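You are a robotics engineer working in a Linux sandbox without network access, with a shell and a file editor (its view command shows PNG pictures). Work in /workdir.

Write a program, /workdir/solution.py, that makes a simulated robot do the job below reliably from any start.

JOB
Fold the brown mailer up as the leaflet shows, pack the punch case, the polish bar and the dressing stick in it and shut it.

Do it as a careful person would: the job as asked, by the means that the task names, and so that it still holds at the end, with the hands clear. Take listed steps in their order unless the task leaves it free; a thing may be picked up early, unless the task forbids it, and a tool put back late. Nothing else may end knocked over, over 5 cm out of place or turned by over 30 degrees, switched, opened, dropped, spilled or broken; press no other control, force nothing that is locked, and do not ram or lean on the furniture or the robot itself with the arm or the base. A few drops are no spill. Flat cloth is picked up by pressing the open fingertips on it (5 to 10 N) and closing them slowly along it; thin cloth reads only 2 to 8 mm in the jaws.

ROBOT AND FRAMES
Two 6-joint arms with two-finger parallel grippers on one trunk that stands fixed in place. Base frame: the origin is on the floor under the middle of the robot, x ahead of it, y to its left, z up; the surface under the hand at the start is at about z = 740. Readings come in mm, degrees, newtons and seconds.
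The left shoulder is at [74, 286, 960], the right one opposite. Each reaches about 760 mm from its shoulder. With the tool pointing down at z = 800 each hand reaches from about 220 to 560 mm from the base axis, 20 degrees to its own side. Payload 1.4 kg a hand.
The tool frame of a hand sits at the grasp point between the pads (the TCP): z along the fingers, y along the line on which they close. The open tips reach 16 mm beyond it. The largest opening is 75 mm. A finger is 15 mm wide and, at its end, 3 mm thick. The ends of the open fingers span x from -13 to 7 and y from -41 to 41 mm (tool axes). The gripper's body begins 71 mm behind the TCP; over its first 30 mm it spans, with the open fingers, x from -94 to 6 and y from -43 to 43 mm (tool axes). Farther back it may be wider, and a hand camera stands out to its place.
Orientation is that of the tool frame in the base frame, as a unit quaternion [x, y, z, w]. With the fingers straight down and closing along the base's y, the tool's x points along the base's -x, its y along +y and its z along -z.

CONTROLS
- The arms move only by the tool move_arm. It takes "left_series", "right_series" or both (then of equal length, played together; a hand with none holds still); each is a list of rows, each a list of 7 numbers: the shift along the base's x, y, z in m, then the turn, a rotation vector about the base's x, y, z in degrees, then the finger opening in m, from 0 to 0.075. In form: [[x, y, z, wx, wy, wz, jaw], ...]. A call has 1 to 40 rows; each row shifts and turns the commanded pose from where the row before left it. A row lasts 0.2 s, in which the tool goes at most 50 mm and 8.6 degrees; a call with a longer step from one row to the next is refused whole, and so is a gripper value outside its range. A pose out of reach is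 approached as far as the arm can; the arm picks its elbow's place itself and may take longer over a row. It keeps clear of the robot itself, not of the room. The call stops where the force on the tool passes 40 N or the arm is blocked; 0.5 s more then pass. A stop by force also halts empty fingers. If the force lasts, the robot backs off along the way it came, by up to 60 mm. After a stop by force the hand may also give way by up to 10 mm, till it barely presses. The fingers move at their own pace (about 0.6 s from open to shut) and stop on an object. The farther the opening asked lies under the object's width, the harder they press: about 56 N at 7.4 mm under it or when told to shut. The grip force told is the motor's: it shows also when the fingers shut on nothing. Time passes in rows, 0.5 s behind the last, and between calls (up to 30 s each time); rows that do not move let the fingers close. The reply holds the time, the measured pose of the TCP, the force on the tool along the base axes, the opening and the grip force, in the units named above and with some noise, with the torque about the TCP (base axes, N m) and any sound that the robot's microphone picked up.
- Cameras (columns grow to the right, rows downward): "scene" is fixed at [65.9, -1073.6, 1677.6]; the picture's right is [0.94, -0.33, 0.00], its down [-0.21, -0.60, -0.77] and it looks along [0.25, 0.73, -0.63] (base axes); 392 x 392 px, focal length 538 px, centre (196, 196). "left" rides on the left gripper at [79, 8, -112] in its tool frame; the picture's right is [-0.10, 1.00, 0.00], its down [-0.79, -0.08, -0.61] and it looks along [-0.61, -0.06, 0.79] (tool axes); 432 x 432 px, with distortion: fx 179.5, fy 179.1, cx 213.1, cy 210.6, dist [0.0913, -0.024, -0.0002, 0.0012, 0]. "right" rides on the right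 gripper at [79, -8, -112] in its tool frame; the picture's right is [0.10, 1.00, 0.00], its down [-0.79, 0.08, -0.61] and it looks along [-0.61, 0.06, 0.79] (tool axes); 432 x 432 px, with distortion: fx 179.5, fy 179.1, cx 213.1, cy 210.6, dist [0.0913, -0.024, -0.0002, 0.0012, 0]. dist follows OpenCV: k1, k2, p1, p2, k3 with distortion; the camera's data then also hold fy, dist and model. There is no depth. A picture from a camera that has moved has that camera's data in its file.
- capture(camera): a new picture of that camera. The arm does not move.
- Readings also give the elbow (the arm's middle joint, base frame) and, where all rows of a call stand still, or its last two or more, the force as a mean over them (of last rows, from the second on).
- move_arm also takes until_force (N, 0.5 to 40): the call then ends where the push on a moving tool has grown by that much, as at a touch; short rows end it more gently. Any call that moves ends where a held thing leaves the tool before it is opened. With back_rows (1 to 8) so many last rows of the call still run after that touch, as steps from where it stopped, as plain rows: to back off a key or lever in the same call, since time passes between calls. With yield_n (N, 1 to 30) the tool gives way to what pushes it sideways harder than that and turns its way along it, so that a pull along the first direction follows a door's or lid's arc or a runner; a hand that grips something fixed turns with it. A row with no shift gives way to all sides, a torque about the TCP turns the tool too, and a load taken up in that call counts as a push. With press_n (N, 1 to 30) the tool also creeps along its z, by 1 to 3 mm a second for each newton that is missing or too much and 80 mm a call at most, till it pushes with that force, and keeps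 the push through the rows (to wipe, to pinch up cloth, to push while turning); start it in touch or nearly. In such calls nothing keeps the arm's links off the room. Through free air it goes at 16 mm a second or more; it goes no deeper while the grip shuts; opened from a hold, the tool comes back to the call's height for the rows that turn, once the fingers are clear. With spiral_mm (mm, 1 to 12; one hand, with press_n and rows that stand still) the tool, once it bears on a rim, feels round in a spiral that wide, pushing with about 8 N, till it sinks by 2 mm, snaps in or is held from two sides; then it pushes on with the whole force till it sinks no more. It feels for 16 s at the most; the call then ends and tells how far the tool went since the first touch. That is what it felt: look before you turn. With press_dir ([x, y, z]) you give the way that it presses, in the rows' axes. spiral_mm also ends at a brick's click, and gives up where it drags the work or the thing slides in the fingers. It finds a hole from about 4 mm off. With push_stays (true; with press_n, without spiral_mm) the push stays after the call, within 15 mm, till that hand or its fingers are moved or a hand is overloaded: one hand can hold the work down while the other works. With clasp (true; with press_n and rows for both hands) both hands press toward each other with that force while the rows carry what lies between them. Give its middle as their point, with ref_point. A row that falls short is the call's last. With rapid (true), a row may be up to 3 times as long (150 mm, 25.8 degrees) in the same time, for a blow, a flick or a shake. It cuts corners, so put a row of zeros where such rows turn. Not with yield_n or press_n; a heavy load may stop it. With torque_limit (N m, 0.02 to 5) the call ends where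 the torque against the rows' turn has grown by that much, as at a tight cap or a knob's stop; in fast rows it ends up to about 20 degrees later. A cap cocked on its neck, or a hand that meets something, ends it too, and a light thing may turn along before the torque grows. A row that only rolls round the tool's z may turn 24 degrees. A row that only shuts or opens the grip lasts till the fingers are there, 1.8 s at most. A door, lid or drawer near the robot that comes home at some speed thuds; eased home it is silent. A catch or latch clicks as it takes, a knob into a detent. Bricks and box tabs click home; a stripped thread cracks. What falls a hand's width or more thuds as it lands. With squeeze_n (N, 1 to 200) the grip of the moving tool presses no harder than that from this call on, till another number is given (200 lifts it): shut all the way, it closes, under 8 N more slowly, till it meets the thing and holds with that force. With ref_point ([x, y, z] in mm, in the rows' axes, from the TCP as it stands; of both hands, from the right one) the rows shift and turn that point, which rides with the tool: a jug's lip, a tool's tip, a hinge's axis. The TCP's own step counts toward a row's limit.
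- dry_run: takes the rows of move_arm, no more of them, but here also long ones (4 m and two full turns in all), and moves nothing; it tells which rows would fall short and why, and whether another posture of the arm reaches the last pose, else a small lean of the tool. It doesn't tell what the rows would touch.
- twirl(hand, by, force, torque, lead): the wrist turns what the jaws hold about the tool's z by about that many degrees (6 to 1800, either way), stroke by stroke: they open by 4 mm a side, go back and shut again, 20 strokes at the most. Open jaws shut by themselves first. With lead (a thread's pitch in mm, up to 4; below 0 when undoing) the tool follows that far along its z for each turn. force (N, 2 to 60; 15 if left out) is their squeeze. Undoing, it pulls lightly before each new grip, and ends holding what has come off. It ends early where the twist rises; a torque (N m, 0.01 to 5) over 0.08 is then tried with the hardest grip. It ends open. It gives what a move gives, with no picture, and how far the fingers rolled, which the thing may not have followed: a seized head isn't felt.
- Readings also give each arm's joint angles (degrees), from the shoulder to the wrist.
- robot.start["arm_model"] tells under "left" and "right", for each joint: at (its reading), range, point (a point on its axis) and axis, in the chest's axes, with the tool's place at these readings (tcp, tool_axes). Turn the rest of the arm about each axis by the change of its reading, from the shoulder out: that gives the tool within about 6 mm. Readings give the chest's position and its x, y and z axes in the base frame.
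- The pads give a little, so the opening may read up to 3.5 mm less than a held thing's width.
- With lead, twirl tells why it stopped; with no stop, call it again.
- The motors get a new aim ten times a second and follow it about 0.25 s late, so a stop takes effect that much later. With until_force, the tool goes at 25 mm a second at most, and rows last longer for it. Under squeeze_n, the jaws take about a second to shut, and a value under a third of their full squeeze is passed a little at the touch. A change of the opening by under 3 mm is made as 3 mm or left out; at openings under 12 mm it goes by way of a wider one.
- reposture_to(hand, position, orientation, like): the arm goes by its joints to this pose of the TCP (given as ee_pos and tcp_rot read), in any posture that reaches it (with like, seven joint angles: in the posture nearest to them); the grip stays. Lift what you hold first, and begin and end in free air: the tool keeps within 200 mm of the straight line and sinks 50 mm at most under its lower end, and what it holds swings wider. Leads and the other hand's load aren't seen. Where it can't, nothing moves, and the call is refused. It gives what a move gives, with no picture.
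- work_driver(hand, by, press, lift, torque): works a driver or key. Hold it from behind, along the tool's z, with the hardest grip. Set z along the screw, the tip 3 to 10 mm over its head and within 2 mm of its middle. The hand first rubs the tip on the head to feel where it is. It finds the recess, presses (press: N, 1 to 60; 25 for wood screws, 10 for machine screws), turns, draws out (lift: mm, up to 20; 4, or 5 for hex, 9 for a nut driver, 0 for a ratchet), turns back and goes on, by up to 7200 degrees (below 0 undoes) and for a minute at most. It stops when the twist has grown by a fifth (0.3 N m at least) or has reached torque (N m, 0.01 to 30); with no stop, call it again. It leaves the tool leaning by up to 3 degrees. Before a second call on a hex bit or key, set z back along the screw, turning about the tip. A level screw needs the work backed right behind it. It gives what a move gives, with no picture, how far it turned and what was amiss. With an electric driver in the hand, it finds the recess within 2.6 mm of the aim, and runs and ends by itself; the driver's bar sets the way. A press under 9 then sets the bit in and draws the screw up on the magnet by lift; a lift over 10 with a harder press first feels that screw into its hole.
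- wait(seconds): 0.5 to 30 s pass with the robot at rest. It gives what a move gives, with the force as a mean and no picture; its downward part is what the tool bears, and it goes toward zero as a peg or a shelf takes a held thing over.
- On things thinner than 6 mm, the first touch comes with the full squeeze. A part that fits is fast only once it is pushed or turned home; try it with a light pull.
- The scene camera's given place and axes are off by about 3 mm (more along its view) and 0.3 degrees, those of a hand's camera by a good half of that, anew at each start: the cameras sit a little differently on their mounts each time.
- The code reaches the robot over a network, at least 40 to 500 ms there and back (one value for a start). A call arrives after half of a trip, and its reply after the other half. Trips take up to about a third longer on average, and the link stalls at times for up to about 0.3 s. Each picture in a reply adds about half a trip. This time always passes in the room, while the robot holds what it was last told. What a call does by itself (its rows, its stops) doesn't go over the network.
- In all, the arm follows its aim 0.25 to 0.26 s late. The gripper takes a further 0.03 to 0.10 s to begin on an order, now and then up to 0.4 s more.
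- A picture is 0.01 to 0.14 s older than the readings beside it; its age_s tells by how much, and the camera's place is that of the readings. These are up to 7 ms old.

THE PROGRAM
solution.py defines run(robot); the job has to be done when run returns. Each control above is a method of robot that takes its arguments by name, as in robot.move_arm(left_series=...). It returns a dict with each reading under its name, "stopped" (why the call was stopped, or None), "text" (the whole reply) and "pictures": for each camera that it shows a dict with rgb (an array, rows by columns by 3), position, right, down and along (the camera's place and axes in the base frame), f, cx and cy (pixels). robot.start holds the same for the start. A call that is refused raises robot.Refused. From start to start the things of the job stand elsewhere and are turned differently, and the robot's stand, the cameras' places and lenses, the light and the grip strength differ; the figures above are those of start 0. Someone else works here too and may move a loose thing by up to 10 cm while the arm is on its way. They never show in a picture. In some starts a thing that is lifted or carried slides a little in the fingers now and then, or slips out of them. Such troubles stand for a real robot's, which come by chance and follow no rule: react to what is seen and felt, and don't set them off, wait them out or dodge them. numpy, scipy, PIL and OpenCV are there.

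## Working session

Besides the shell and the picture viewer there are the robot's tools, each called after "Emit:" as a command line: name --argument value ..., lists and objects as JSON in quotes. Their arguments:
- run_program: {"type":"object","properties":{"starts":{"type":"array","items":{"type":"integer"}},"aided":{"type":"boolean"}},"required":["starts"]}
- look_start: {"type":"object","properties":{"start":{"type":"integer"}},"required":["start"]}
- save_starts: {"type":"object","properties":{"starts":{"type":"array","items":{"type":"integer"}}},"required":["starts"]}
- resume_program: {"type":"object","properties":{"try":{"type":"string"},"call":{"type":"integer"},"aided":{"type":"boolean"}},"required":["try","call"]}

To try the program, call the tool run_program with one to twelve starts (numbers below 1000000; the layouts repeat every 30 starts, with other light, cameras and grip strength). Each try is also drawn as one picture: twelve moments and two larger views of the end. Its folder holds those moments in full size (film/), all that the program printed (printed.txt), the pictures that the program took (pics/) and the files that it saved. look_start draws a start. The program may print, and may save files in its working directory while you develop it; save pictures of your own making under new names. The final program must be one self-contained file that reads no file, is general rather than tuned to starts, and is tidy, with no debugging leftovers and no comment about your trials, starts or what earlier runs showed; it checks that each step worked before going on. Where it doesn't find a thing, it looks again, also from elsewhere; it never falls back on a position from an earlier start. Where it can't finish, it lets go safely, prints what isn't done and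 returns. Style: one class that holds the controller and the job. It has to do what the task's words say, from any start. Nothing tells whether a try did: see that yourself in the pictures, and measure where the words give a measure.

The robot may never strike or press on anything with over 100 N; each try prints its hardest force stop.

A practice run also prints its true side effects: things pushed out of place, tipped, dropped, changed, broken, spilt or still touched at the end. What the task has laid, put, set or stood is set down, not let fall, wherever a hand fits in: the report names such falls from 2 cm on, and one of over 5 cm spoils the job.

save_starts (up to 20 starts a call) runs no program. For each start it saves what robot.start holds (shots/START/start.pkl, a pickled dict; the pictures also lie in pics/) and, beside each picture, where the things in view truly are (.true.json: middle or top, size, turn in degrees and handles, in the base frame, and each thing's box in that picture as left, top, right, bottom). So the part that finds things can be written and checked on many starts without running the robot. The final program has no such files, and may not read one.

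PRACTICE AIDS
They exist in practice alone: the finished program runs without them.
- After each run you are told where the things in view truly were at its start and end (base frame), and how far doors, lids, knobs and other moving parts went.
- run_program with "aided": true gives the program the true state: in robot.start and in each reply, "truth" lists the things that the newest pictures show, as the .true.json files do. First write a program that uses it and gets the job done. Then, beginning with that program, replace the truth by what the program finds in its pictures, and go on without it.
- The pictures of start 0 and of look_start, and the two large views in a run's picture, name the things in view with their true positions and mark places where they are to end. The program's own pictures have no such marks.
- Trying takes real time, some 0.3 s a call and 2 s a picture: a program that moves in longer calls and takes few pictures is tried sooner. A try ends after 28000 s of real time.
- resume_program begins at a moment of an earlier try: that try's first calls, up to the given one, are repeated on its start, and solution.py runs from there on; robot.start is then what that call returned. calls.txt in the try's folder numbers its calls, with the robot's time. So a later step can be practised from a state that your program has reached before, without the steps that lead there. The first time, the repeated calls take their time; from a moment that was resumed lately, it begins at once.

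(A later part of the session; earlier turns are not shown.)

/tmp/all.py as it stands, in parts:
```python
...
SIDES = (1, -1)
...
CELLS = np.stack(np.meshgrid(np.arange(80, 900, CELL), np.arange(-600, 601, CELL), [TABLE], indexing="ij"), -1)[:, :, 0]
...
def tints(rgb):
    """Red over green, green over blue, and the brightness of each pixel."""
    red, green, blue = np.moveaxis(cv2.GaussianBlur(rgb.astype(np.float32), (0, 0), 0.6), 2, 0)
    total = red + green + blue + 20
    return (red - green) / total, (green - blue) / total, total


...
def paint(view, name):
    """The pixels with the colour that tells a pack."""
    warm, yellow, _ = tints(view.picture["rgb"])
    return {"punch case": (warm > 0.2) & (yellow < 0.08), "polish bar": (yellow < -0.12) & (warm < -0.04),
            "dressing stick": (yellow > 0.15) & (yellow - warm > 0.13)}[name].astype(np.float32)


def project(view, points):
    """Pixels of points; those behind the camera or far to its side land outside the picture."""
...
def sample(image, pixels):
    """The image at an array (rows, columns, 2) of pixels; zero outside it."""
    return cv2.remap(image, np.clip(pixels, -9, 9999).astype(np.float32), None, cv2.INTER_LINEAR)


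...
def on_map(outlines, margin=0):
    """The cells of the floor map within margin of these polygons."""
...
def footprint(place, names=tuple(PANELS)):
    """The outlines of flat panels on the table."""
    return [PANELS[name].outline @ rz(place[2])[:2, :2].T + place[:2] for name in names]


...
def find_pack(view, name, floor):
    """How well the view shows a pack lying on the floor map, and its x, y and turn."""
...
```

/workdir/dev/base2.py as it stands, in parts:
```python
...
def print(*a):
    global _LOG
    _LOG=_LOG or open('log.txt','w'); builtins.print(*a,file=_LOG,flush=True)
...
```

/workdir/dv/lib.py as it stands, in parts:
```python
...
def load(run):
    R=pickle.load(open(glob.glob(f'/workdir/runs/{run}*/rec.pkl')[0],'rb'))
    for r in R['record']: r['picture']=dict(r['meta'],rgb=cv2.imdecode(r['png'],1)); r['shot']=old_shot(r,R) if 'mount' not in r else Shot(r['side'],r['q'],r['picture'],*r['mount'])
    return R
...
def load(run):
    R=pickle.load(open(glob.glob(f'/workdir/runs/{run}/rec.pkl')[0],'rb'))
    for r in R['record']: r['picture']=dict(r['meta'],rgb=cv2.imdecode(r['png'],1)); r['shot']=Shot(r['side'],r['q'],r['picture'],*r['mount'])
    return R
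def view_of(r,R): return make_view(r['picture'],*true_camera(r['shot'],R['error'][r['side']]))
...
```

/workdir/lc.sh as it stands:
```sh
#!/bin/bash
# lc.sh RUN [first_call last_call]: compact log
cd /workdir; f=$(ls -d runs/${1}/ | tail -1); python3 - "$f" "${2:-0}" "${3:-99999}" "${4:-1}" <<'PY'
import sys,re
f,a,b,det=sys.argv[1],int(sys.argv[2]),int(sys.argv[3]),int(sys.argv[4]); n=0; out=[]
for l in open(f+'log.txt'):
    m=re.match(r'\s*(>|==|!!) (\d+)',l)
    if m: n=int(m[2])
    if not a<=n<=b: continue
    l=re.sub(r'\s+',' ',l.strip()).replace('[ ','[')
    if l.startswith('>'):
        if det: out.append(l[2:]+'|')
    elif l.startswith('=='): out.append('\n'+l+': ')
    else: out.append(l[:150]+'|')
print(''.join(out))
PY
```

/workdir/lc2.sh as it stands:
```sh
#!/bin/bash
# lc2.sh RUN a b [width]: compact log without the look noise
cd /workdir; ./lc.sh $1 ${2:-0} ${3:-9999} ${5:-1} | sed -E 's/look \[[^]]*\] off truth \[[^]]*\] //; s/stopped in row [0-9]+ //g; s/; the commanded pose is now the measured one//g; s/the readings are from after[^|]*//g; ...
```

Emit:
run_program --starts '[1,4,9,13,16,23]' --aided true

```text
start 1: the program ran to its end; ended at 680 s after 432 calls; force stops 0; side effects: none; picture: runs/089_start1/film.png
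truly, at the start (base frame, mm): brown mailer middle [345.0, 160.0, 741.0], turned -102.0 degrees; punch case middle [586.0, 430.0, 748.0], turned 37.0 degrees; brown mailer inside top [349.0, 159.0, 743.0], turned -102.0 degrees; polish bar middle [291.0, -225.0, 748.0], turned 131.0 degrees; dressing stick middle [383.0, -233.0, 748.0], turned 87.0 degrees; brown mailer right inner wall middle [303.0, -50.0, 741.0], turned to 0.0 degrees (shut 90.0, open 0.0); brown mailer right wall top middle [311.0, -12.0, 741.0], turned to 0.0 degrees (shut 90.0, open 0.0); brown mailer right outer wall middle [318.0, 27.0, 741.0], turned to -0.0 degrees (shut 90.0, open 0.0); brown mailer right front ear middle [229.0, 60.0, 741.0], turned to -0.0 degrees (shut 90.0, open 0.0); brown mailer left front ear middle [277.0, 297.0, 741.0], turned to -0.0 degrees (shut 90.0, open 0.0); brown mailer right back ear middle [413.0, 22.0, 741.0], turned to 0.0 degrees (shut 90.0, open 0.0); brown mailer left outer wall middle [372.0, 292.0, 741.0], turned to -0.0 degrees (shut 90.0, open 0.0); brown mailer front wall middle [252.0, 179.0, 741.0], turned to -0.0 degrees (shut 90.0, open 0.0); brown mailer left wall top middle [380.0, 331.0, 741.0], turned to 0.0 degrees (shut 90.0, open 0.0); brown mailer left back ear middle [462.0, 260.0, 741.0], turned to 0.0 degrees (shut 90.0, open 0.0); brown mailer left inner wall middle [388.0, 369.0, 741.0], turned to 0.0 degrees (shut 90.0, open 0.0)
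truly, at the end (base frame, mm): brown mailer middle [351.0, 46.0, 741.0], turned -93.0 degrees; punch case middle [529.0, 413.0, 748.0], turned 37.0 degrees; brown mailer inside top [355.0, 45.0, 743.0], turned -93.0 degrees; polish bar middle [277.0, -342.0, 748.0], turned 132.0 degrees; dressing stick middle [497.0, -253.0, 748.0], turned 81.0 degrees; brown mailer left front ear middle [292.0, 170.0, 776.0], turned to -0.8 degrees (shut 90.0, open 0.0); brown mailer left outer wall middle [357.0, 180.0, 741.0], turned to -0.0 degrees (shut 90.0, open 0.0); brown mailer left wall top middle [359.0, 220.0, 742.0], turned to 0.3 degrees (shut 90.0, open 0.0); brown mailer right inner wall middle [340.0, -168.0, 742.0], turned to 0.1 degrees (shut 90.0, open 0.0); brown mailer left inner wall middle [361.0, 259.0, 742.0], turned to 0.1 degrees (shut 90.0, open 0.0); brown mailer left back ear middle [451.0, 162.0, 742.0], turned to 0.1 degrees (shut 90.0, open 0.0); brown mailer right wall top middle [342.0, -129.0, 742.0], turned to -0.1 degrees (shut 90.0, open 0.0); brown mailer right front ear middle [280.0, -72.0, 776.0], turned to -0.8 degrees (shut 90.0, open 0.0); brown mailer right outer wall middle [344.0, -89.0, 742.0], turned to 0.0 degrees (shut 90.0, open 0.0); brown mailer front wall middle [286.0, 49.0, 777.0], turned to 81.1 degrees (shut 90.0, open 0.0); brown mailer right back ear middle [439.0, -80.0, 742.0], turned to 0.1 degrees (shut 90.0, open 0.0)
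truly, parts that move: brown mailer right inner wall turns from 90 (shut) to 0 (open) degrees: 0 at the start, 0 to 0.1 on the way, 0.1 at the end; brown mailer right wall top turns from 90 (shut) to 0 (open) degrees: 0 at the start, -0.1 to 0 on the way, -0.1 at the end; brown mailer right outer wall turns from 90 (shut) to 0 (open) degrees: -0 at the start, -0.1 to 0.3 on the way, 0 at the end; brown mailer right front ear turns from 90 (shut) to 0 (open) degrees: -0 at the start, -10 to -0 on the way, -0.8 at the end; brown mailer left front ear turns from 90 (shut) to 0 (open) degrees: -0 at the start, -10 to 0.1 on the way, -0.8 at the end; brown mailer right back ear turns from 90 (shut) to 0 (open) degrees: 0 at the start, 0 to 0.1 on the way, 0.1 at the end; brown mailer left outer wall turns from 90 (shut) to 0 (open) degrees: -0 at the start, -0 to 0.4 on the way, -0 at the end; brown mailer front wall turns from 90 (shut) to 0 (open) degrees: -0 at the start, -0 to 141.3 on the way, 81.1 at the end

start 4: the program ran to its end; ended at 1062 s after 709 calls; force stops 0; side effects: none; picture: runs/089_start4/film.png
truly, at the start (base frame, mm): brown mailer middle [308.0, -28.0, 741.0], turned -111.0 degrees; punch case middle [444.0, 386.0, 748.0], turned -177.0 degrees; brown mailer inside top [312.0, -29.0, 743.0], turned -111.0 degrees; polish bar middle [355.0, -327.0, 748.0], turned -23.0 degrees; dressing stick middle [588.0, -296.0, 748.0], turned -135.0 degrees; brown mailer left outer wall middle [356.0, 99.0, 741.0], turned to -0.0 degrees (shut 90.0, open 0.0); brown mailer left front ear middle [263.0, 120.0, 741.0], turned to -0.0 degrees (shut 90.0, open 0.0); brown mailer left wall top middle [370.0, 136.0, 741.0],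 turned to 0.0 degrees (shut 90.0, open 0.0); brown mailer left inner wall middle [384.0, 172.0, 741.0], turned to 0.0 degrees (shut 90.0, open 0.0); brown mailer right back ear middle [352.0, -175.0, 741.0], turned to 0.0 degrees (shut 90.0, open 0.0); brown mailer right wall top middle [245.0, -191.0, 741.0], turned to 0.0 degrees (shut 90.0, open 0.0); brown mailer right inner wall middle [231.0, -227.0, 741.0], turned to 0.0 degrees (shut 90.0, open 0.0); brown mailer right outer wall middle [260.0, -154.0, 741.0], turned to -0.0 degrees (shut 90.0, open 0.0); brown mailer left back ear middle [439.0, 52.0, 741.0], turned to 0.0 degrees (shut 90.0, open 0.0); brown mailer front wall middle [219.0, 7.0, 741.0], turned to -0.0 degrees (shut 90.0, open 0.0); brown mailer right lid wing middle [444.0, -202.0, 741.0], turned to 0.0 degrees (shut 90.0, open 0.0)
truly, at the end (base frame, mm): brown mailer left wall top middle [390.0, 93.0, 814.0], turned to 90.5 degrees (shut 90.0, open 0.0); brown mailer right wall top middle [386.0, -97.0, 815.0], turned to 81.3 degrees (shut 90.0, open 0.0); brown mailer left outer wall middle [390.0, 97.0, 778.0], turned to 89.6 degrees (shut 90.0, open 0.0); brown mailer left lid wing middle [391.0, 86.0, 785.0], turned to 89.2 degrees (shut 90.0, open 0.0); brown mailer right outer wall middle [386.0, -100.0, 778.0], turned to 89.7 degrees (shut 90.0, open 0.0); brown mailer right lid wing middle [387.0, -89.0, 785.0], turned to 89.8 degrees (shut 90.0, open 0.0); brown mailer left front ear middle [357.0, 94.0, 777.0], turned to 89.5 degrees (shut 90.0, open 0.0); brown mailer right inner wall middle [386.0, -93.0, 780.0], turned to 98.1 degrees (shut 90.0, open 0.0); brown mailer left inner wall middle [390.0, 90.0, 778.0], turned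 to 89.0 degrees (shut 90.0, open 0.0); brown mailer lid middle [388.0, -2.0, 812.0], turned to 91.3 degrees (shut 90.0, open 0.0); brown mailer front wall middle [328.0, -1.0, 778.0], turned to 89.3 degrees (shut 90.0, open 0.0); brown mailer tuck flap middle [331.0, -1.0, 777.0], turned to 88.4 degrees (shut 90.0, open 0.0); brown mailer back wall middle [446.0, -3.0, 778.0], turned to 91.0 degrees (shut 90.0, open 0.0); scrap tray middle [395.0, -470.0, 755.0], turned -88.0 degrees; leaflet middle [787.0, 50.0, 873.0], turned -90.0 degrees
truly, parts that move: brown mailer left outer wall turns from 90 (shut) to 0 (open) degrees: -0 at the start, -0.1 to 90 on the way, 89.6 at the end; brown mailer left front ear turns from 90 (shut) to 0 (open) degrees: -0 at the start, -2.6 to 160.8 on the way, 89.5 at the end; brown mailer left wall top turns from 90 (shut) to 0 (open) degrees: 0 at the start, -0.5 to 90.8 on the way, 90.5 at the end; brown mailer left inner wall turns from 90 (shut) to 0 (open) degrees: 0 at the start, -0.1 to 101.2 on the way, 89 at the end; brown mailer right back ear turns from 90 (shut) to 0 (open) degrees: 0 at the start, -36 to 151.7 on the way, 89.5 at the end; brown mailer right wall top turns from 90 (shut) to 0 (open) degrees: 0 at the start, -1.4 to 84.5 on the way, 81.3 at the end; brown mailer right inner wall turns from 90 (shut) to 0 (open) degrees: 0 at the start, 0 to 122.5 on the way, 98.1 at the end; brown mailer right outer wall turns from 90 (shut) to 0 (open) degrees: -0 at the start, -0.3 to 90.4 on the way, 89.7 at the end

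start 9: the program ran to its end; ended at 108 s after 63 calls; force stops 0; side effects: none; picture: runs/089_start9/film.png
truly, at the start (base frame, mm): brown mailer middle [335.0, 39.0, 741.0], turned -72.0 degrees; punch case middle [531.0, 349.0, 748.0], turned 146.0 degrees; brown mailer inside top [339.0, 40.0, 743.0], turned -72.0 degrees; polish bar middle [551.0, -201.0, 748.0], turned 107.0 degrees; dressing stick middle [329.0, -304.0, 748.0], turned 13.0 degrees; brown mailer right front ear middle [284.0, -106.0, 741.0], turned to -0.0 degrees (shut 90.0, open 0.0); brown mailer left back ear middle [386.0, 184.0, 741.0], turned to 0.0 degrees (shut 90.0, open 0.0); brown mailer left outer wall middle [292.0, 167.0, 741.0], turned to -0.0 degrees (shut 90.0, open 0.0); brown mailer right outer wall middle [377.0, -89.0, 741.0], turned to -0.0 degrees (shut 90.0, open 0.0); brown mailer right wall top middle [390.0, -127.0, 741.0], turned to 0.0 degrees (shut 90.0, open 0.0); brown mailer left wall top middle [280.0, 205.0, 741.0], turned to 0.0 degrees (shut 90.0, open 0.0); brown mailer right inner wall middle [402.0, -164.0, 741.0], turned to 0.0 degrees (shut 90.0, open 0.0); brown mailer back wall middle [426.0, 69.0, 741.0], turned to -0.0 degrees (shut 90.0, open 0.0); brown mailer left inner wall middle [267.0, 242.0, 741.0], turned to 0.0 degrees (shut 90.0, open 0.0); brown mailer left lid wing middle [478.0, 207.0, 741.0], turned to 0.0 degrees (shut 90.0, open 0.0); brown mailer front wall middle [244.0, 9.0, 741.0], turned to -0.0 degrees (shut 90.0, open 0.0)
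truly, at the end (base frame, mm): brown mailer middle [335.0, 39.0, 741.0], turned -72.0 degrees; punch case middle [531.0, 349.0, 748.0], turned 146.0 degrees; brown mailer inside top [339.0, 40.0, 743.0], turned -72.0 degrees; polish bar middle [551.0, -201.0, 748.0], turned 107.0 degrees; dressing stick middle [329.0, -304.0, 748.0], turned 13.0 degrees; brown mailer right inner wall middle [402.0, -164.0, 741.0], turned to 0.0 degrees (shut 90.0, open 0.0); brown mailer left inner wall middle [267.0, 242.0, 741.0], turned to 0.0 degrees (shut 90.0, open 0.0); brown mailer left back ear middle [386.0, 184.0, 741.0], turned to 0.0 degrees (shut 90.0, open 0.0); brown mailer right wall top middle [390.0, -127.0, 741.0], turned to 0.0 degrees (shut 90.0, open 0.0); brown mailer left wall top middle [280.0, 205.0, 741.0], turned to 0.0 degrees (shut 90.0, open 0.0); brown mailer left outer wall middle [292.0, 167.0, 741.0], turned to -0.0 degrees (shut 90.0, open 0.0); brown mailer left lid wing middle [478.0, 207.0, 741.0], turned to 0.0 degrees (shut 90.0, open 0.0); brown mailer right front ear middle [284.0, -106.0, 741.0], turned to -0.0 degrees (shut 90.0, open 0.0); brown mailer right outer wall middle [377.0, -89.0, 741.0], turned to -0.0 degrees (shut 90.0, open 0.0); scrap tray middle [395.0, -470.0, 755.0], turned -88.0 degrees; brown mailer right back ear middle [462.0, -46.0, 741.0], turned to 0.0 degrees (shut 90.0, open 0.0)
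truly, parts that move: brown mailer right front ear turns from 90 (shut) to 0 (open) degrees: -0 at the start, -0 to -0 on the way, -0 at the end; brown mailer left back ear turns from 90 (shut) to 0 (open) degrees: 0 at the start, 0 to 0 on the way, 0 at the end; brown mailer left outer wall turns from 90 (shut) to 0 (open) degrees: -0 at the start, -0 to -0 on the way, -0 at the end; brown mailer right outer wall turns from 90 (shut) to 0 (open) degrees: -0 at the start, -0 to -0 on the way, -0 at the end; brown mailer right wall top turns from 90 (shut) to 0 (open) degrees: 0 at the start, 0 to 0 on the way, 0 at the end; brown mailer left wall top turns from 90 (shut) to 0 (open) degrees: 0 at the start, 0 to 0 on the way, 0 at the end; brown mailer right inner wall turns from 90 (shut) to 0 (open) degrees: 0 at the start, 0 to 0 on the way, 0 at the end; brown mailer back wall turns from 90 (shut) to 0 (open) degrees: -0 at the start, -0 to -0 on the way, -0 at the end

start 13: the program ran to its end; ended at 679 s after 421 calls; force stops 0; side effects: none; picture: runs/089_start13/film.png
truly, at the start (base frame, mm): brown mailer middle [325.0, 58.0, 741.0], turned -63.0 degrees; punch case middle [437.0, 341.0, 748.0], turned -48.0 degrees; brown mailer inside top [329.0, 60.0, 743.0], turned -63.0 degrees; polish bar middle [485.0, -182.0, 748.0], turned 54.0 degrees; dressing stick middle [390.0, -254.0, 748.0], turned -82.0 degrees; scrap tray middle [395.0, -470.0, 755.0], turned -88.0 degrees; brown mailer left front ear middle [186.0, 123.0, 741.0], turned to -0.0 degrees (shut 90.0, open 0.0); brown mailer front wall middle [241.0, 15.0, 741.0], turned to -0.0 degrees (shut 90.0, open 0.0); brown mailer left outer wall middle [263.0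, 178.0, 741.0], turned to -0.0 degrees (shut 90.0, open 0.0); new grindstone middle [415.0, -660.0, 821.0], turned -90.0 degrees; brown mailer left wall top middle [245.0, 214.0, 741.0], turned to 0.0 degrees (shut 90.0, open 0.0); brown mailer left back ear middle [353.0, 209.0, 741.0], turned to 0.0 degrees (shut 90.0, open 0.0); brown mailer back wall middle [410.0, 102.0, 741.0], turned to -0.0 degrees (shut 90.0, open 0.0); brown mailer left inner wall middle [227.0, 249.0, 741.0], turned to 0.0 degrees (shut 90.0, open 0.0); brown mailer right front ear middle [297.0, -93.0, 741.0], turned to -0.0 degrees (shut 90.0, open 0.0); brown mailer right outer wall middle [387.0, -62.0, 741.0], turned to -0.0 degrees (shut 90.0, open 0.0)
truly, at the end (base frame, mm): brown mailer middle [345.0, -48.0, 761.0], turned -85.0 degrees; punch case middle [477.0, 360.0, 748.0], turned -46.0 degrees; brown mailer inside top [349.0, -48.0, 761.0], turned -85.0 degrees; polish bar middle [534.0, -277.0, 748.0], turned 58.0 degrees; dressing stick middle [295.0, -371.0, 748.0], turned -94.0 degrees; brown mailer right front ear middle [304.0, -173.0, 815.0], turned to -0.8 degrees (shut 90.0, open 0.0); brown mailer right outer wall middle [355.0, -183.0, 761.0], turned to -0.0 degrees (shut 90.0, open 0.0); brown mailer right wall top middle [359.0, -223.0, 761.0], turned to 0.7 degrees (shut 90.0, open 0.0); brown mailer left inner wall middle [328.0, 165.0, 761.0], turned to 0.1 degrees (shut 90.0, open 0.0); brown mailer right inner wall middle [362.0, -262.0, 762.0], turned to -0.0 degrees (shut 90.0, open 0.0); brown mailer left wall top middle [331.0, 126.0, 761.0], turned to -0.1 degrees (shut 90.0, open 0.0); brown mailer left front ear middle [285.0, 69.0, 815.0], turned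 to -0.8 degrees (shut 90.0, open 0.0); brown mailer front wall middle [295.0, -52.0, 816.0], turned to 79.5 degrees (shut 90.0, open 0.0); brown mailer left outer wall middle [334.0, 86.0, 761.0], turned to 0.1 degrees (shut 90.0, open 0.0); brown mailer right back ear middle [445.0, -162.0, 742.0], turned to -0.5 degrees (shut 90.0, open 0.0); brown mailer left back ear middle [426.0, 80.0, 742.0], turned to 0.0 degrees (shut 90.0, open 0.0)
truly, parts that move: brown mailer left front ear turns from 90 (shut) to 0 (open) degrees: -0 at the start, -12.3 to 0.1 on the way, -0.8 at the end; brown mailer front wall turns from 90 (shut) to 0 (open) degrees: -0 at the start, -0 to 142.6 on the way, 79.5 at the end; brown mailer left outer wall turns from 90 (shut) to 0 (open) degrees: -0 at the start, -0 to 0.1 on the way, 0.1 at the end; brown mailer left wall top turns from 90 (shut) to 0 (open) degrees: 0 at the start, -0.2 to 0 on the way, -0.1 at the end; brown mailer left back ear turns from 90 (shut) to 0 (open) degrees: 0 at the start, 0 to 0.1 on the way, 0 at the end; brown mailer back wall turns from 90 (shut) to 0 (open) degrees: -0 at the start, -0 to 62.8 on the way, 20.1 at the end; brown mailer left inner wall turns from 90 (shut) to 0 (open) degrees: 0 at the start, 0 to 0.2 on the way, 0.1 at the end; brown mailer right front ear turns from 90 (shut) to 0 (open) degrees: -0 at the start, -12.3 to 0.1 on the way, -0.8 at the end

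start 16: the program ran to its end; ended at 111 s after 63 calls; force stops 0; side effects: none; picture: runs/089_start16/film.png
truly, at the start (base frame, mm): brown mailer middle [328.0, -41.0, 741.0], turned -89.0 degrees; punch case middle [639.0, 319.0, 748.0], turned 112.0 degrees; brown mailer inside top [332.0, -41.0, 743.0], turned -89.0 degrees; polish bar middle [652.0, -299.0, 748.0], turned 100.0 degrees; dressing stick middle [476.0, -246.0, 748.0], turned -56.0 degrees; brown mailer left wall top middle [325.0, 134.0, 741.0], turned to 0.0 degrees (shut 90.0, open 0.0); brown mailer right outer wall middle [331.0, -176.0, 741.0], turned to -0.0 degrees (shut 90.0, open 0.0); brown mailer left outer wall middle [325.0, 94.0, 741.0], turned to -0.0 degrees (shut 90.0, open 0.0); brown mailer left inner wall middle [324.0, 173.0, 741.0], turned to 0.0 degrees (shut 90.0, open 0.0); brown mailer right wall top middle [332.0, -216.0, 741.0], turned to 0.0 degrees (shut 90.0, open 0.0); brown mailer right back ear middle [425.0, -161.0, 741.0], turned to 0.0 degrees (shut 90.0, open 0.0); brown mailer left front ear middle [232.0, 78.0, 741.0], turned to -0.0 degrees (shut 90.0, open 0.0); brown mailer right inner wall middle [332.0, -255.0, 741.0], turned to 0.0 degrees (shut 90.0, open 0.0); brown mailer left back ear middle [420.0, 82.0, 741.0], turned to 0.0 degrees (shut 90.0, open 0.0); brown mailer right front ear middle [236.0, -164.0, 741.0], turned to -0.0 degrees (shut 90.0, open 0.0); brown mailer back wall middle [424.0, -39.0, 741.0], turned to -0.0 degrees (shut 90.0, open 0.0)
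truly, at the end (base frame, mm): brown mailer middle [328.0, -41.0, 741.0], turned -89.0 degrees; punch case middle [639.0, 319.0, 748.0], turned 112.0 degrees; brown mailer inside top [332.0, -41.0, 743.0], turned -89.0 degrees; polish bar middle [652.0, -299.0, 748.0], turned 100.0 degrees; dressing stick middle [476.0, -246.0, 748.0], turned -56.0 degrees; brown mailer right inner wall middle [332.0, -255.0, 741.0], turned to 0.0 degrees (shut 90.0, open 0.0); brown mailer right wall top middle [332.0, -216.0, 741.0], turned to 0.0 degrees (shut 90.0, open 0.0); brown mailer right outer wall middle [331.0, -176.0, 741.0], turned to -0.0 degrees (shut 90.0, open 0.0); brown mailer right back ear middle [425.0, -161.0, 741.0], turned to 0.0 degrees (shut 90.0, open 0.0); brown mailer left inner wall middle [324.0, 173.0, 741.0], turned to 0.0 degrees (shut 90.0, open 0.0); brown mailer right front ear middle [236.0, -164.0, 741.0], turned to -0.0 degrees (shut 90.0, open 0.0); brown mailer right lid wing middle [520.0, -152.0, 741.0], turned to 0.0 degrees (shut 90.0, open 0.0); brown mailer left wall top middle [325.0, 134.0, 741.0], turned to 0.0 degrees (shut 90.0, open 0.0); brown mailer back wall middle [424.0, -39.0, 741.0], turned to -0.0 degrees (shut 90.0, open 0.0); brown mailer left outer wall middle [325.0, 94.0, 741.0], turned to -0.0 degrees (shut 90.0, open 0.0); brown mailer left back ear middle [420.0, 82.0, 741.0], turned to 0.0 degrees (shut 90.0, open 0.0)
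truly, parts that move: brown mailer left wall top turns from 90 (shut) to 0 (open) degrees: 0 at the start, 0 to 0 on the way, 0 at the end; brown mailer right outer wall turns from 90 (shut) to 0 (open) degrees: -0 at the start, -0 to -0 on the way, -0 at the end; brown mailer left outer wall turns from 90 (shut) to 0 (open) degrees: -0 at the start, -0 to -0 on the way, -0 at the end; brown mailer left inner wall turns from 90 (shut) to 0 (open) degrees: 0 at the start, 0 to 0 on the way, 0 at the end; brown mailer right wall top turns from 90 (shut) to 0 (open) degrees: 0 at the start, 0 to 0 on the way, 0 at the end; brown mailer right back ear turns from 90 (shut) to 0 (open) degrees: 0 at the start, 0 to 0 on the way, 0 at the end; brown mailer left front ear turns from 90 (shut) to 0 (open) degrees: -0 at the start, -0 to -0 on the way, -0 at the end; brown mailer right inner wall turns from 90 (shut) to 0 (open) degrees: 0 at the start, 0 to 0 on the way, 0 at the end

start 23: the program ran to its end; ended at 951 s after 598 calls; force stops 0; side effects: none; picture: runs/089_start23/film.png
truly, at the start (base frame, mm): brown mailer middle [328.0, 20.0, 741.0], turned -76.0 degrees; punch case middle [575.0, 348.0, 748.0], turned -52.0 degrees; brown mailer inside top [332.0, 21.0, 743.0], turned -76.0 degrees; polish bar middle [562.0, -131.0, 748.0], turned 6.0 degrees; dressing stick middle [358.0, -294.0, 748.0], turned -150.0 degrees; brown mailer right outer wall middle [360.0, -111.0, 741.0], turned to -0.0 degrees (shut 90.0, open 0.0); brown mailer right front ear middle [265.0, -120.0, 741.0], turned to -0.0 degrees (shut 90.0, open 0.0); brown mailer right wall top middle [369.0, -150.0, 741.0], turned to 0.0 degrees (shut 90.0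, open 0.0); brown mailer right inner wall middle [378.0, -188.0, 741.0], turned to 0.0 degrees (shut 90.0, open 0.0); brown mailer left outer wall middle [296.0, 152.0, 741.0], turned to -0.0 degrees (shut 90.0, open 0.0); brown mailer left wall top middle [287.0, 190.0, 741.0], turned to 0.0 degrees (shut 90.0, open 0.0); brown mailer left inner wall middle [278.0, 228.0, 741.0], turned to 0.0 degrees (shut 90.0, open 0.0); brown mailer right back ear middle [448.0, -76.0, 741.0], turned to 0.0 degrees (shut 90.0, open 0.0); brown mailer front wall middle [235.0, -2.0, 741.0], turned to -0.0 degrees (shut 90.0, open 0.0); brown mailer left front ear middle [208.0, 116.0, 741.0], turned to -0.0 degrees (shut 90.0, open 0.0); brown mailer left back ear middle [391.0, 160.0, 741.0], turned to 0.0 degrees (shut 90.0, open 0.0)
truly, at the end (base frame, mm): brown mailer middle [400.0, 9.0, 741.0], turned -84.0 degrees; punch case middle [488.0, 387.0, 748.0], turned -57.0 degrees; brown mailer inside top [404.0, 9.0, 743.0], turned -84.0 degrees; polish bar middle [544.0, -320.0, 748.0], turned -13.0 degrees; dressing stick middle [362.0, -360.0, 748.0], turned -161.0 degrees; brown mailer left lid wing middle [471.0, 131.0, 869.0], turned to -5.3 degrees (shut 90.0, open 0.0); brown mailer right lid wing middle [494.0, -96.0, 870.0], turned to 0.3 degrees (shut 90.0, open 0.0); brown mailer right inner wall middle [423.0, -199.0, 765.0], turned to 15.8 degrees (shut 90.0, open 0.0); brown mailer left front ear middle [351.0, 100.0, 781.0], turned to 86.9 degrees (shut 90.0, open 0.0); brown mailer right front ear middle [372.0, -92.0, 781.0], turned to 85.2 degrees (shut 90.0, open 0.0); brown mailer left back ear middle [428.0, 112.0, 781.0], turned to 79.9 degrees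 (shut 90.0, open 0.0); brown mailer left inner wall middle [377.0, 221.0, 742.0], turned to 0.0 degrees (shut 90.0, open 0.0); brown mailer left wall top middle [381.0, 182.0, 742.0], turned to -0.1 degrees (shut 90.0, open 0.0); brown mailer right wall top middle [419.0, -165.0, 746.0], turned to 12.1 degrees (shut 90.0, open 0.0); brown mailer left outer wall middle [385.0, 143.0, 742.0], turned to 0.4 degrees (shut 90.0, open 0.0); brown mailer right back ear middle [451.0, -87.0, 781.0], turned to 77.5 degrees (shut 90.0, open 0.0)
truly, parts that move: brown mailer right outer wall turns from 90 (shut) to 0 (open) degrees: -0 at the start, -2.2 to 3.1 on the way, 2.9 at the end; brown mailer right front ear turns from 90 (shut) to 0 (open) degrees: -0 at the start, -4.3 to 162.6 on the way, 85.2 at the end; brown mailer right wall top turns from 90 (shut) to 0 (open) degrees: 0 at the start, -0.5 to 12.1 on the way, 12.1 at the end; brown mailer right inner wall turns from 90 (shut) to 0 (open) degrees: 0 at the start, 0 to 38.6 on the way, 15.8 at the end; brown mailer left outer wall turns from 90 (shut) to 0 (open) degrees: -0 at the start, -0.1 to 1 on the way, 0.4 at the end; brown mailer left wall top turns from 90 (shut) to 0 (open) degrees: 0 at the start, -0.2 to 0 on the way, -0.1 at the end; brown mailer left inner wall turns from 90 (shut) to 0 (open) degrees: 0 at the start, 0 to 0.2 on the way, 0 at the end; brown mailer right back ear turns from 90 (shut) to 0 (open) degrees: 0 at the start, -27.5 to 149 on the way, 77.5 at the end
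```

```bash
cd /workdir && for s in 1 9 16 13 23; do echo "### $s"; ./lc2.sh 089_start$s 0 9999 330; done
```

```text
### 1
0 m=[345 160 -12]|cal True [343.4 161.6 -11.6] [345. 160. -12.]|pack punch [582.9 431.6 37.4] true [586. 430. 748. 37. 0.]|pack polis [274.9 -318.4 134.7] true [276. -321. 748. 135. 0.]|pack dress [380.7 -227.8 86. ] true [383. -233. 748. 87. 0.]|
== 47 t=84 slide the punch case: pack punch [525.9 415.2 36. ] true [529. 413. 748. 37. 0.]|moved [-0. -0.2 -0. ]|
== 73 t=120 slide the dressing stick: pack dress [493.7 -248.6 80.7] true [497. -253. 748. 81. 0.]|moved [0.2 -0.1 -0. ]|
== 100 t=155 slide the polish bar: pack polis [275.5 -332.9 133.4] true [277. -333. 748. 133. 0.]|moved [-0.1 0. -0. ]|
== 124 t=188 slide the polish bar: pack polis [275.1 -334.4 132. ] true [277. -336. 748. 132. 0.]|moved [0. -0.1 -0. ]|
== 150 t=223 slide the polish bar: pack polis [275.6 -341.6 130.7] true [277. -342. 748. 132. 0.]|moved [-0.1 0. 0. ]|
== 176 t=258 to: crease the front wall: 180 m=[372 58 -20]|moved [-2. 19.9 1.7]|
== 199 t=293 to: crease the front wall: 203 m=[375 42 -22]|moved [0.5 4.4 0.3]|
== 222 t=328 crease the front wall: 231 front=9|232 front=40|233 front=14|moved [-0.8 0.4 0.2]|
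== 248 t=370 raise the front wall: 261 front=80|262 front=135|263 lfrea=-4 rfrea=-4|265 front=141 lfrea=-10 rfrea=-10|266 front=97 lfrea=-1 rfrea=-1 m=[381 40 -23]|!! 266 ['(left hand): LEFT']|267 m=[387 37 -24]|268 front=82|moved [14.4 -6.9 -3. ]|
== 282 t=426 to: raise the back wall: 286 front=88 m=[364 39 -4]|287 m=[358 43 -4]|291 front=82|moved [-1.7 0.8 0.1]|
== 306 t=463 raise the back wall: 315 m=[351 46 -2]|moved [-5.3 2. 1.6]|
== 331 t=507 raise the back wall: 341 m=[345 48 -1]|moved [-6.1 2.5 1.9]|
== 357 t=553 raise the back wall: 367 m=[339 51 1]|moved [-5.3 2.9 1.5]|
== 383 t=599 to: raise the back wall: 387 front=88 m=[361 43 -3]|389 m=[356 43 -4]|390 front=82|moved [-1.3 -0.2 -0.2]|
== 406 t=633 raise the back wall: 416 m=[351 46 -3]|moved [-5.3 3. 1.2]|
== 432 t=680 raise the back wall: DONE {'slide the punch case': 1, 'slide the dressing stick': 1, 'slide the polish bar': 3, 'to: crease the front wall': 2, 'crea|
### 9
0 m=[335 39 18]|cal True [334.5 42.8 18.5] [335. 39. 18.]|1556, in look_for|super().look_for(name); t = s.robot.packs.get(name); log(' pack', name[:5], s.packs[name], 'true', t)|~~~~~~~~~~~~~~~~^^^^^^|File "solution.py", line 802, in look_for|raise RuntimeError(f"the {name} is not to be seen")|RuntimeError: the punch case is not
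### 16
0 m=[328 -41 1]|cal True [320.9 -46.3 0.5] [328. -41. 1.]|1556, in look_for|super().look_for(name); t = s.robot.packs.get(name); log(' pack', name[:5], s.packs[name], 'true', t)|~~~~~~~~~~~~~~~~^^^^^^|File "solution.py", line 802, in look_for|raise RuntimeError(f"the {name} is not to be seen")|RuntimeError: the punch case is not
### 13
0 m=[325 58 27]|cal True [330.3 57.2 27.2] [325. 58. 27.]|pack punch [440.2 341.5 132. ] true [437. 341. 748. -48. 0.]|pack polis [488. -187.9 52.7] true [485. -182. 748. 54. 0.]|pack dress [394. -253.5 97.3] true [390. -254. 748. -82. 0.]|
== 59 t=108 slide the punch case: pack punch [481.3 358.6 133.3] true [477. 360. 748. -46. 0.]|moved [-0.2 -0.1 -0.1]|
== 84 t=142 slide the polish bar: pack polis [526.2 -256. 59.3] true [525. -253. 748. 60. 0.]|moved [0.1 0.1 0. ]|
== 117 t=189 slide the polish bar: pack polis [539.2 -276.7 58. ] true [534. -277. 748. 58. 0.]|moved [0. -0. 0.]|
== 142 t=222 slide the dressing stick: pack dress [291.2 -343.3 86. ] true [287. -344. 748. -94. 0.]|moved [-0.2 0.1 -0. ]|
== 169 t=259 slide the dressing stick: pack dress [298.7 -369.9 84.7] true [295. -371. 748. -94. 0.]|moved [-0. -0.1 -0. ]|
== 193 t=291 to: crease the front wall: 197 m=[355 -15 24]|moved [-8.5 23.4 1.2]|
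== 216 t=327 to: crease the front wall: 220 m=[361 -31 23]|moved [-2.9 7.5 0.2]|
== 239 t=362 crease the front wall: 248 front=9|249 front=40|250 front=14|moved [-1.2 -0.6 -0.1]|
== 265 t=404 raise the front wall: 278 front=81|279 front=136|280 lfrea=-4 rfrea=-4|282 front=143 lfrea=-12 rfrea=-12|283 front=90 lfrea=-1 rfrea=-1 m=[375 -26 26]|284 front=82|moved [15.1 6.9 2.5]|
== 298 t=459 to: raise the back wall: 302 front=88 m=[354 -43 5]|304 m=[349 -47 4]|307 front=82|moved [-1.9 -2.6 0.1]|
== 322 t=497 raise the back wall: 330 back=10|331 back=14 m=[343 -48 5] tilt=4|332 tilt=11|333 tilt=13|334 tilt=13|335 tilt=13|336 tilt=13|337 tilt=13|338 tilt=13|339 tilt=13|340 tilt=13|341 tilt=13|342 tilt=13|343 tilt=13|344 tilt=13|345 tilt=13|346 tilt=13|347 tilt=13|moved [-4.9 -1.6 1.1]|
== 347 t=542 raise the back wall: 348 tilt=13|349 tilt=13|350 tilt=13|351 tilt=13|352 tilt=13|353 tilt=13|354 tilt=13|355 tilt=13|356 tilt=5|357 back=63 rbaea=-6 m=[347 -47 4]|358 back=17 rbaea=-1 m=[343 -48 5] tilt=9|359 tilt=17|360 tilt=17|361 tilt=17|362 tilt=17|363 tilt=17|364 tilt=17|365 tilt=17|366 tilt=17|367 tilt=17|368 
== 373 t=590 raise the back wall: 374 tilt=17|375 tilt=17|376 tilt=17|377 tilt=17|378 tilt=17|379 tilt=18|380 tilt=9|381 back=61 rbaea=-6|382 back=18 rbaea=-1 tilt=11|383 tilt=18|384 tilt=18|385 tilt=18|386 tilt=18|387 tilt=18|388 tilt=18|389 tilt=18|390 tilt=18|391 tilt=18|392 tilt=18|393 tilt=18|394 tilt=18|395 tilt=18|396 til
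== 397 t=634 raise the back wall: 398 tilt=18|399 tilt=18|400 tilt=18|401 tilt=18|402 tilt=18|403 tilt=18|404 tilt=10|405 back=62 rbaea=-7|406 front=80 back=19 rbaea=-1 tilt=10|407 tilt=19|408 tilt=19|409 tilt=19|410 tilt=19|411 tilt=19|412 tilt=19|413 tilt=19|414 tilt=19|415 tilt=19|416 tilt=19|417 tilt=19|418 tilt=19|419 tilt=
== 421 t=679 raise the back wall: DONE {'slide the punch case': 1, 'slide the polish bar': 2, 'slide the dressing stick': 2, 'to: crease the front wall': 2, 'crea|
### 23
0 m=[328 20 14]|cal True [324.9 12.8 12.8] [328. 20. 14.]|pack punch [572.9 338.6 128. ] true [575. 348. 748. -52. 0.]|pack polis [555.3 -143.6 4. ] true [562. -131. 748. 6. 0.]|pack dress [349.7 -302.2 28.6] true [358. -294. 748. -150. 0.]|
== 47 t=79 slide the punch case: pack punch [487.9 377.6 120.6] true [488. 387. 748. -57. 0.]|moved [0.2 0. -0. ]|
== 71 t=109 slide the polish bar: pack polis [536.8 -330.8 166.7] true [544. -320. 748. -13. 0.]|moved [0. 0.1 0. ]|
== 99 t=145 slide the dressing stick: pack dress [352.4 -368.3 20. ] true [362. -360. 748. -161. 0.]|moved [-0.2 -0. 0. ]|
== 125 t=176 to: crease the front wall: 129 m=[379 -23 21]|moved [-9.9 8.7 -2.1]|
== 148 t=210 crease the front wall: 156 front=9|157 front=40|158 front=14|moved [-0.7 -0.4 -0.1]|
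== 173 t=249 raise the front wall: 186 front=81|187 front=136|188 lfrea=-4 rfrea=-4|190 rfrea=-2|191 front=93 lfrea=-1 m=[398 -15 24]|!! 191 ['(right hand): LEFT']|192 front=86 m=[402 -14 25]|193 front=79|moved [24.4 9.4 3.8]|
== 207 t=302 to: raise the back wall: 211 front=86 m=[362 -35 5]|215 front=81|moved [-0. 1.4 0. ]|
== 230 t=335 raise the back wall: 239 back=9|240 back=61 rbaea=-9|243 back=57 lbaea=5|244 rbaea=-6|245 rbaea=-1|246 back=149 lbaea=-34 lwi=-22 rbaea=-28 m=[357 -38 6]|247 back=85 lbaea=-3 lwi=-5 rbaea=-11 m=[363 -42 9]|248 back=80 lbaea=-7|moved [4. -6. 4.]|
== 263 t=396 to: fold the left ears in: 267 front=86 m=[394 8 1]|271 back=77|272 front=81|moved [1.3 1.7 0. ]|
== 287 t=430 fold the left ears in: 297 lbaea=137|298 back=74 lbaea=153|299 lbaea=80|302 front=77 lfrea=148|303 lfrea=166|304 lfrea=87|moved [-0.3 0.1 0. ]|
== 320 t=492 fold the right ears in: 330 rbaea=129|331 back=70 rbaea=149|332 rbaea=77|335 rfrea=144|336 front=73 rfrea=163|337 rfrea=85|moved [-0.1 -0.2 -0. ]|
== 353 t=555 stand the front wall up: 356 lfrea=90|357 front=88|359 front=82 lfrea=87|moved [0.1 -0.5 0.1]|
== 373 t=584 roll the right wall in: 381 rin=9|382 rbaea=86 rto=3 rin=39|383 rto=-0 rin=13 m=[398 9 2]|384 rbaea=78|386 back=76|388 lbaea=90|389 back=92|393 m=[394 10 2]|394 rto=11|397 rbaea=83|400 rbaea=78|403 back=80 lbaea=80|moved [0.9 -0.7 2.3]|
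== 417 t=661 stand the front wall up: 421 front=90|423 front=82|moved [-0.8 0.5 -0.3]|
== 437 t=690 roll the right wall in: 441 lbaea=90|442 back=89 m=[397 8 5]|456 back=80 lbaea=80|moved [5.1 -3.3 3. ]|
== 470 t=748 stand the front wall up: 474 front=90|476 front=82|moved [-0.9 0.5 -0.2]|
== 490 t=776 to: roll the right wall in: 494 front=86 back=78 m=[397 11 1]|497 front=82|moved [0.8 4.9 -0.5]|
== 512 t=808 roll the right wall in: 516 lbaea=90|517 back=88|521 m=[396 12 3]|522 rou=3|524 rin=16|531 back=80 lbaea=80|moved [3.3 -2.4 3.1]|
== 545 t=865 stand the front wall up: 549 front=90|551 front=82|moved [-0.4 0.4 -0. ]|
== 565 t=894 roll the right wall in: 569 lbaea=90|570 back=89 m=[398 10 5]|584 back=80 lbaea=80|moved [3.5 -2.8 2.9]|
== 598 t=951 stand the front wall up: DONE {'slide the punch case': 1, 'slide the polish bar': 1, 'slide the dressing stick': 1, 'to: crease the front wall': 1, 'crea|
```

```bash
cd /workdir && cat > v/t.py <<'E'
exec(open('dv/lib.py').read())
rows=[]
for n in (9,16):
    R=load(f'089_start{n}'); rs=R['record'][26:]
    ims=[]
    for r in rs[:3]:
        v=view_of(r,R); print(n,find_pack(v,'punch case',R['floor']))
        im=r['picture']['rgb'].copy(); ims.append(im)
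    v=view_of(rs[0],R); ims[2]=np.uint8(np.dstack([paint(v,'punch case'),v.table,v.card])*255)
    rows.append(np.hstack(ims))
    print([ (round(float(s),2),np.round(p)) for s,p in sorted((find_pack(view_of(r,R),'punch case',R['floor']) for r in R['record'][:26]),reverse=True)[:4]])
cv2.imwrite('v/a.png',np.vstack(rows)[...,::-1])
E
python3 v/t.py
```

```text
9 (np.float32(0.4132022), (np.float64(539.6965888689408), np.float64(348.5585278276481), 129.3))
9 (0.0, (0, 0, 0))
9 (np.float32(0.43468657), (np.float64(530.7554479418886), np.float64(336.2230024213075), 145.3))
[(0.53, array([533., 350., 151.])), (0.5, array([535., 354., 147.])), (0.49, array([530., 352., 146.])), (0.46, array([526., 340., 144.]))]
16 (np.float32(0.44073194), (np.float64(624.9117021276595), np.float64(313.5191489361702), 114))
16 (np.float32(0.3825335), (np.float64(389.0), np.float64(-460.9), 91.4))
16 (np.float32(0.3328218), (np.float64(615.0409326424871), np.float64(330.3943005181347), 98.7))
[(0.52, array([637., 312., 113.])), (0.52, array([629., 310., 109.])), (0.51, array([637., 319., 111.])), (0.48, array([626., 297., 111.]))]
```

View /workdir/v/a.png

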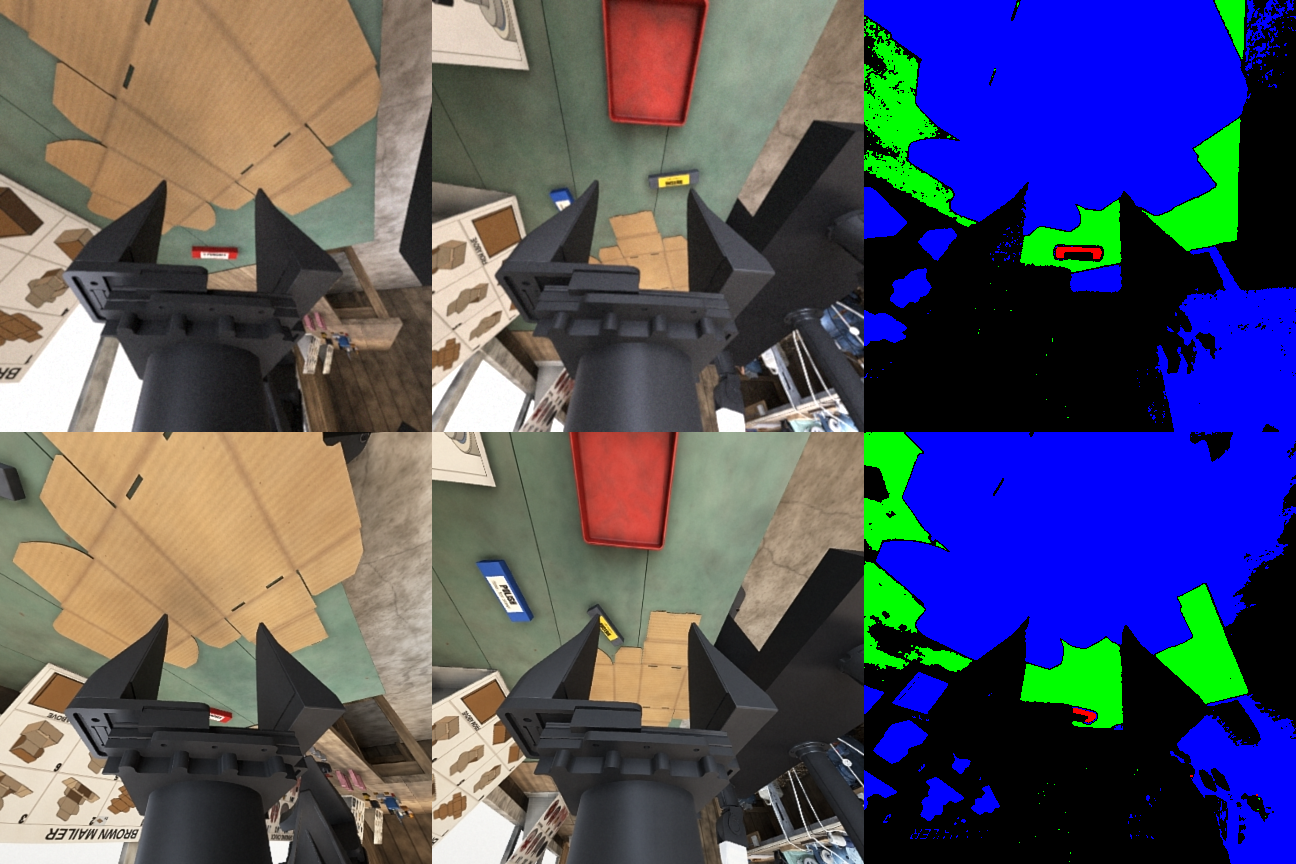

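```bash
cd /workdir && cat > v/t.py <<'E'
exec(open('dv/lib.py').read())
rows=[]
for n in (9,16):
    R=load(f'089_start{n}'); ims=[]
    for r in (R['record'][31],R['record'][33]):
        v=view_of(r,R); ims+=[r['picture']['rgb'],np.uint8(np.dstack([paint(v,'punch case'),v.table,v.card])*255)]
    rows.append(np.hstack(ims))
cv2.imwrite('v/a.png',cv2.resize(np.vstack(rows)[...,::-1],None,fx=.75,fy=.75,interpolation=cv2.INTER_AREA))
# colour statistics of card, table by truth in survey views
for run in sorted(glob.glob('runs/089_*')+glob.glob('runs/082_*')):
    R=load(run[5:]); place=R['gauge'][0]; card=cv2.erode(np.uint8(on_map(footprint(place))),np.ones((3,3)))>0
    ring=on_map(footprint(place),120)&~on_map(footprint(place),10)&R['floor']; out=[]
    for side in SIDES:
        C=[];T=[]
        for r in R['record'][:26]:
            if r['side']!=side: continue
            v=view_of(r,R); t=np.dstack(tints(r['picture']['rgb'])); px=project(v,CELLS); ok=(px[...,1]<170)&(px>2).all(-1)&(px[...,0]<430); S=sample(t,px)
            C.append(S[card&ok]); T.append(S[ring&ok])
        C=np.vstack(C);T=np.vstack(T); f=lambda A,i,k=1000: '%4d %4d %4d'%tuple(np.percentile(A[:,i],(5,50,95))*k)
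        print(run[5:].ljust(12),side,'card w',f(C,0),'y',f(C,1),'t',f(C,2,1),'| table w',f(T,0),'y',f(T,1),'t',f(T,2,1))
E
python3 v/t.py
```

```text
082_start2   1 card w   66   89  101 y   88   98  104 t  306  368  548 | table w  -53  -36    1 y   19   44   60 t  195  318  471
082_start2   -1 card w   71   82   92 y   86   96  103 t  311  400  522 | table w  -60  -46  191 y   14   41   53 t  200  336  422
082_start20  1 card w   72   95  105 y   81   98  105 t  234  369  523 | table w  -57  -32   20 y  -13   44   60 t  137  323  486
082_start20  -1 card w   73   86   95 y   86   98  105 t  263  349  438 | table w  -63  -46   -8 y   21   45   57 t  177  289  362
082_start7   1 card w   66   80   96 y   84   92   98 t  346  469  563 | table w  -55  -36   10 y    6   34   55 t  179  382  525
082_start7   -1 card w   60   74   83 y   88   99  107 t  316  392  476 | table w  -70  -54  -19 y   25   43   60 t  252  347  400
089_start1   1 card w   44   62   77 y   68   80   89 t  342  447  593 | table w  -70  -49  -33 y    3   23   39 t  266  372  576
089_start1   -1 card w   65   87   98 y   73   92  103 t  281  345  415 | table w  -58  -36   13 y   18   42   57 t  198  300  398
089_start13  1 card w   53   73   89 y   78   90   99 t  326  455  563 | table w  -90  -44   -7 y -171   29   54 t  115  376  568
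089_start13  -1 card w   78   96  109 y   78   92  101 t  321  392  528 | table w  -51  -26  202 y    9   40   60 t  185  333  450
089_start16  1 card w   75   94  108 y   89  100  107 t  317  401  524 | table w  -48  -29    3 y   25   46   63 t  207  336  473
089_start16  -1 card w   80   97  108 y   94  104  112 t  309  392  512 | table w  -51  -37  -12 y   40   52   66 t  256  336  427
089_start23  1 card w   67   83   96 y   89   97  103 t  365  447  578 | table w  -91  -35   -5 y -188   41   58 t  112  362  577
089_start23  -1 card w   64   78   86 y   82   92   99 t  320  408  507 | table w  -63  -49  -12 y   24   38   51 t  247  358  440
089_start4   1 card w   69   84   90 y   75   82   87 t  345  446  555 | table w  -54  -38   -6 y  -13   26   34 t  175  386  558
089_start4   -1 card w   51   64   70 y   68   76   82 t  365  459  596 | table w  -72  -60  -38 y    9   18   25 t  291  405  498
089_start9   1 card w   88  106  118 y   91  100  109 t  300  386  498 | table w  -46  -20    4 y   -2   45   65 t  128  320  468
089_start9   -1 card w   86   99  109 y   83   95  103 t  292  357  478 | table w  -50  -30   31 y   25   43   60 t  210  321  402
```

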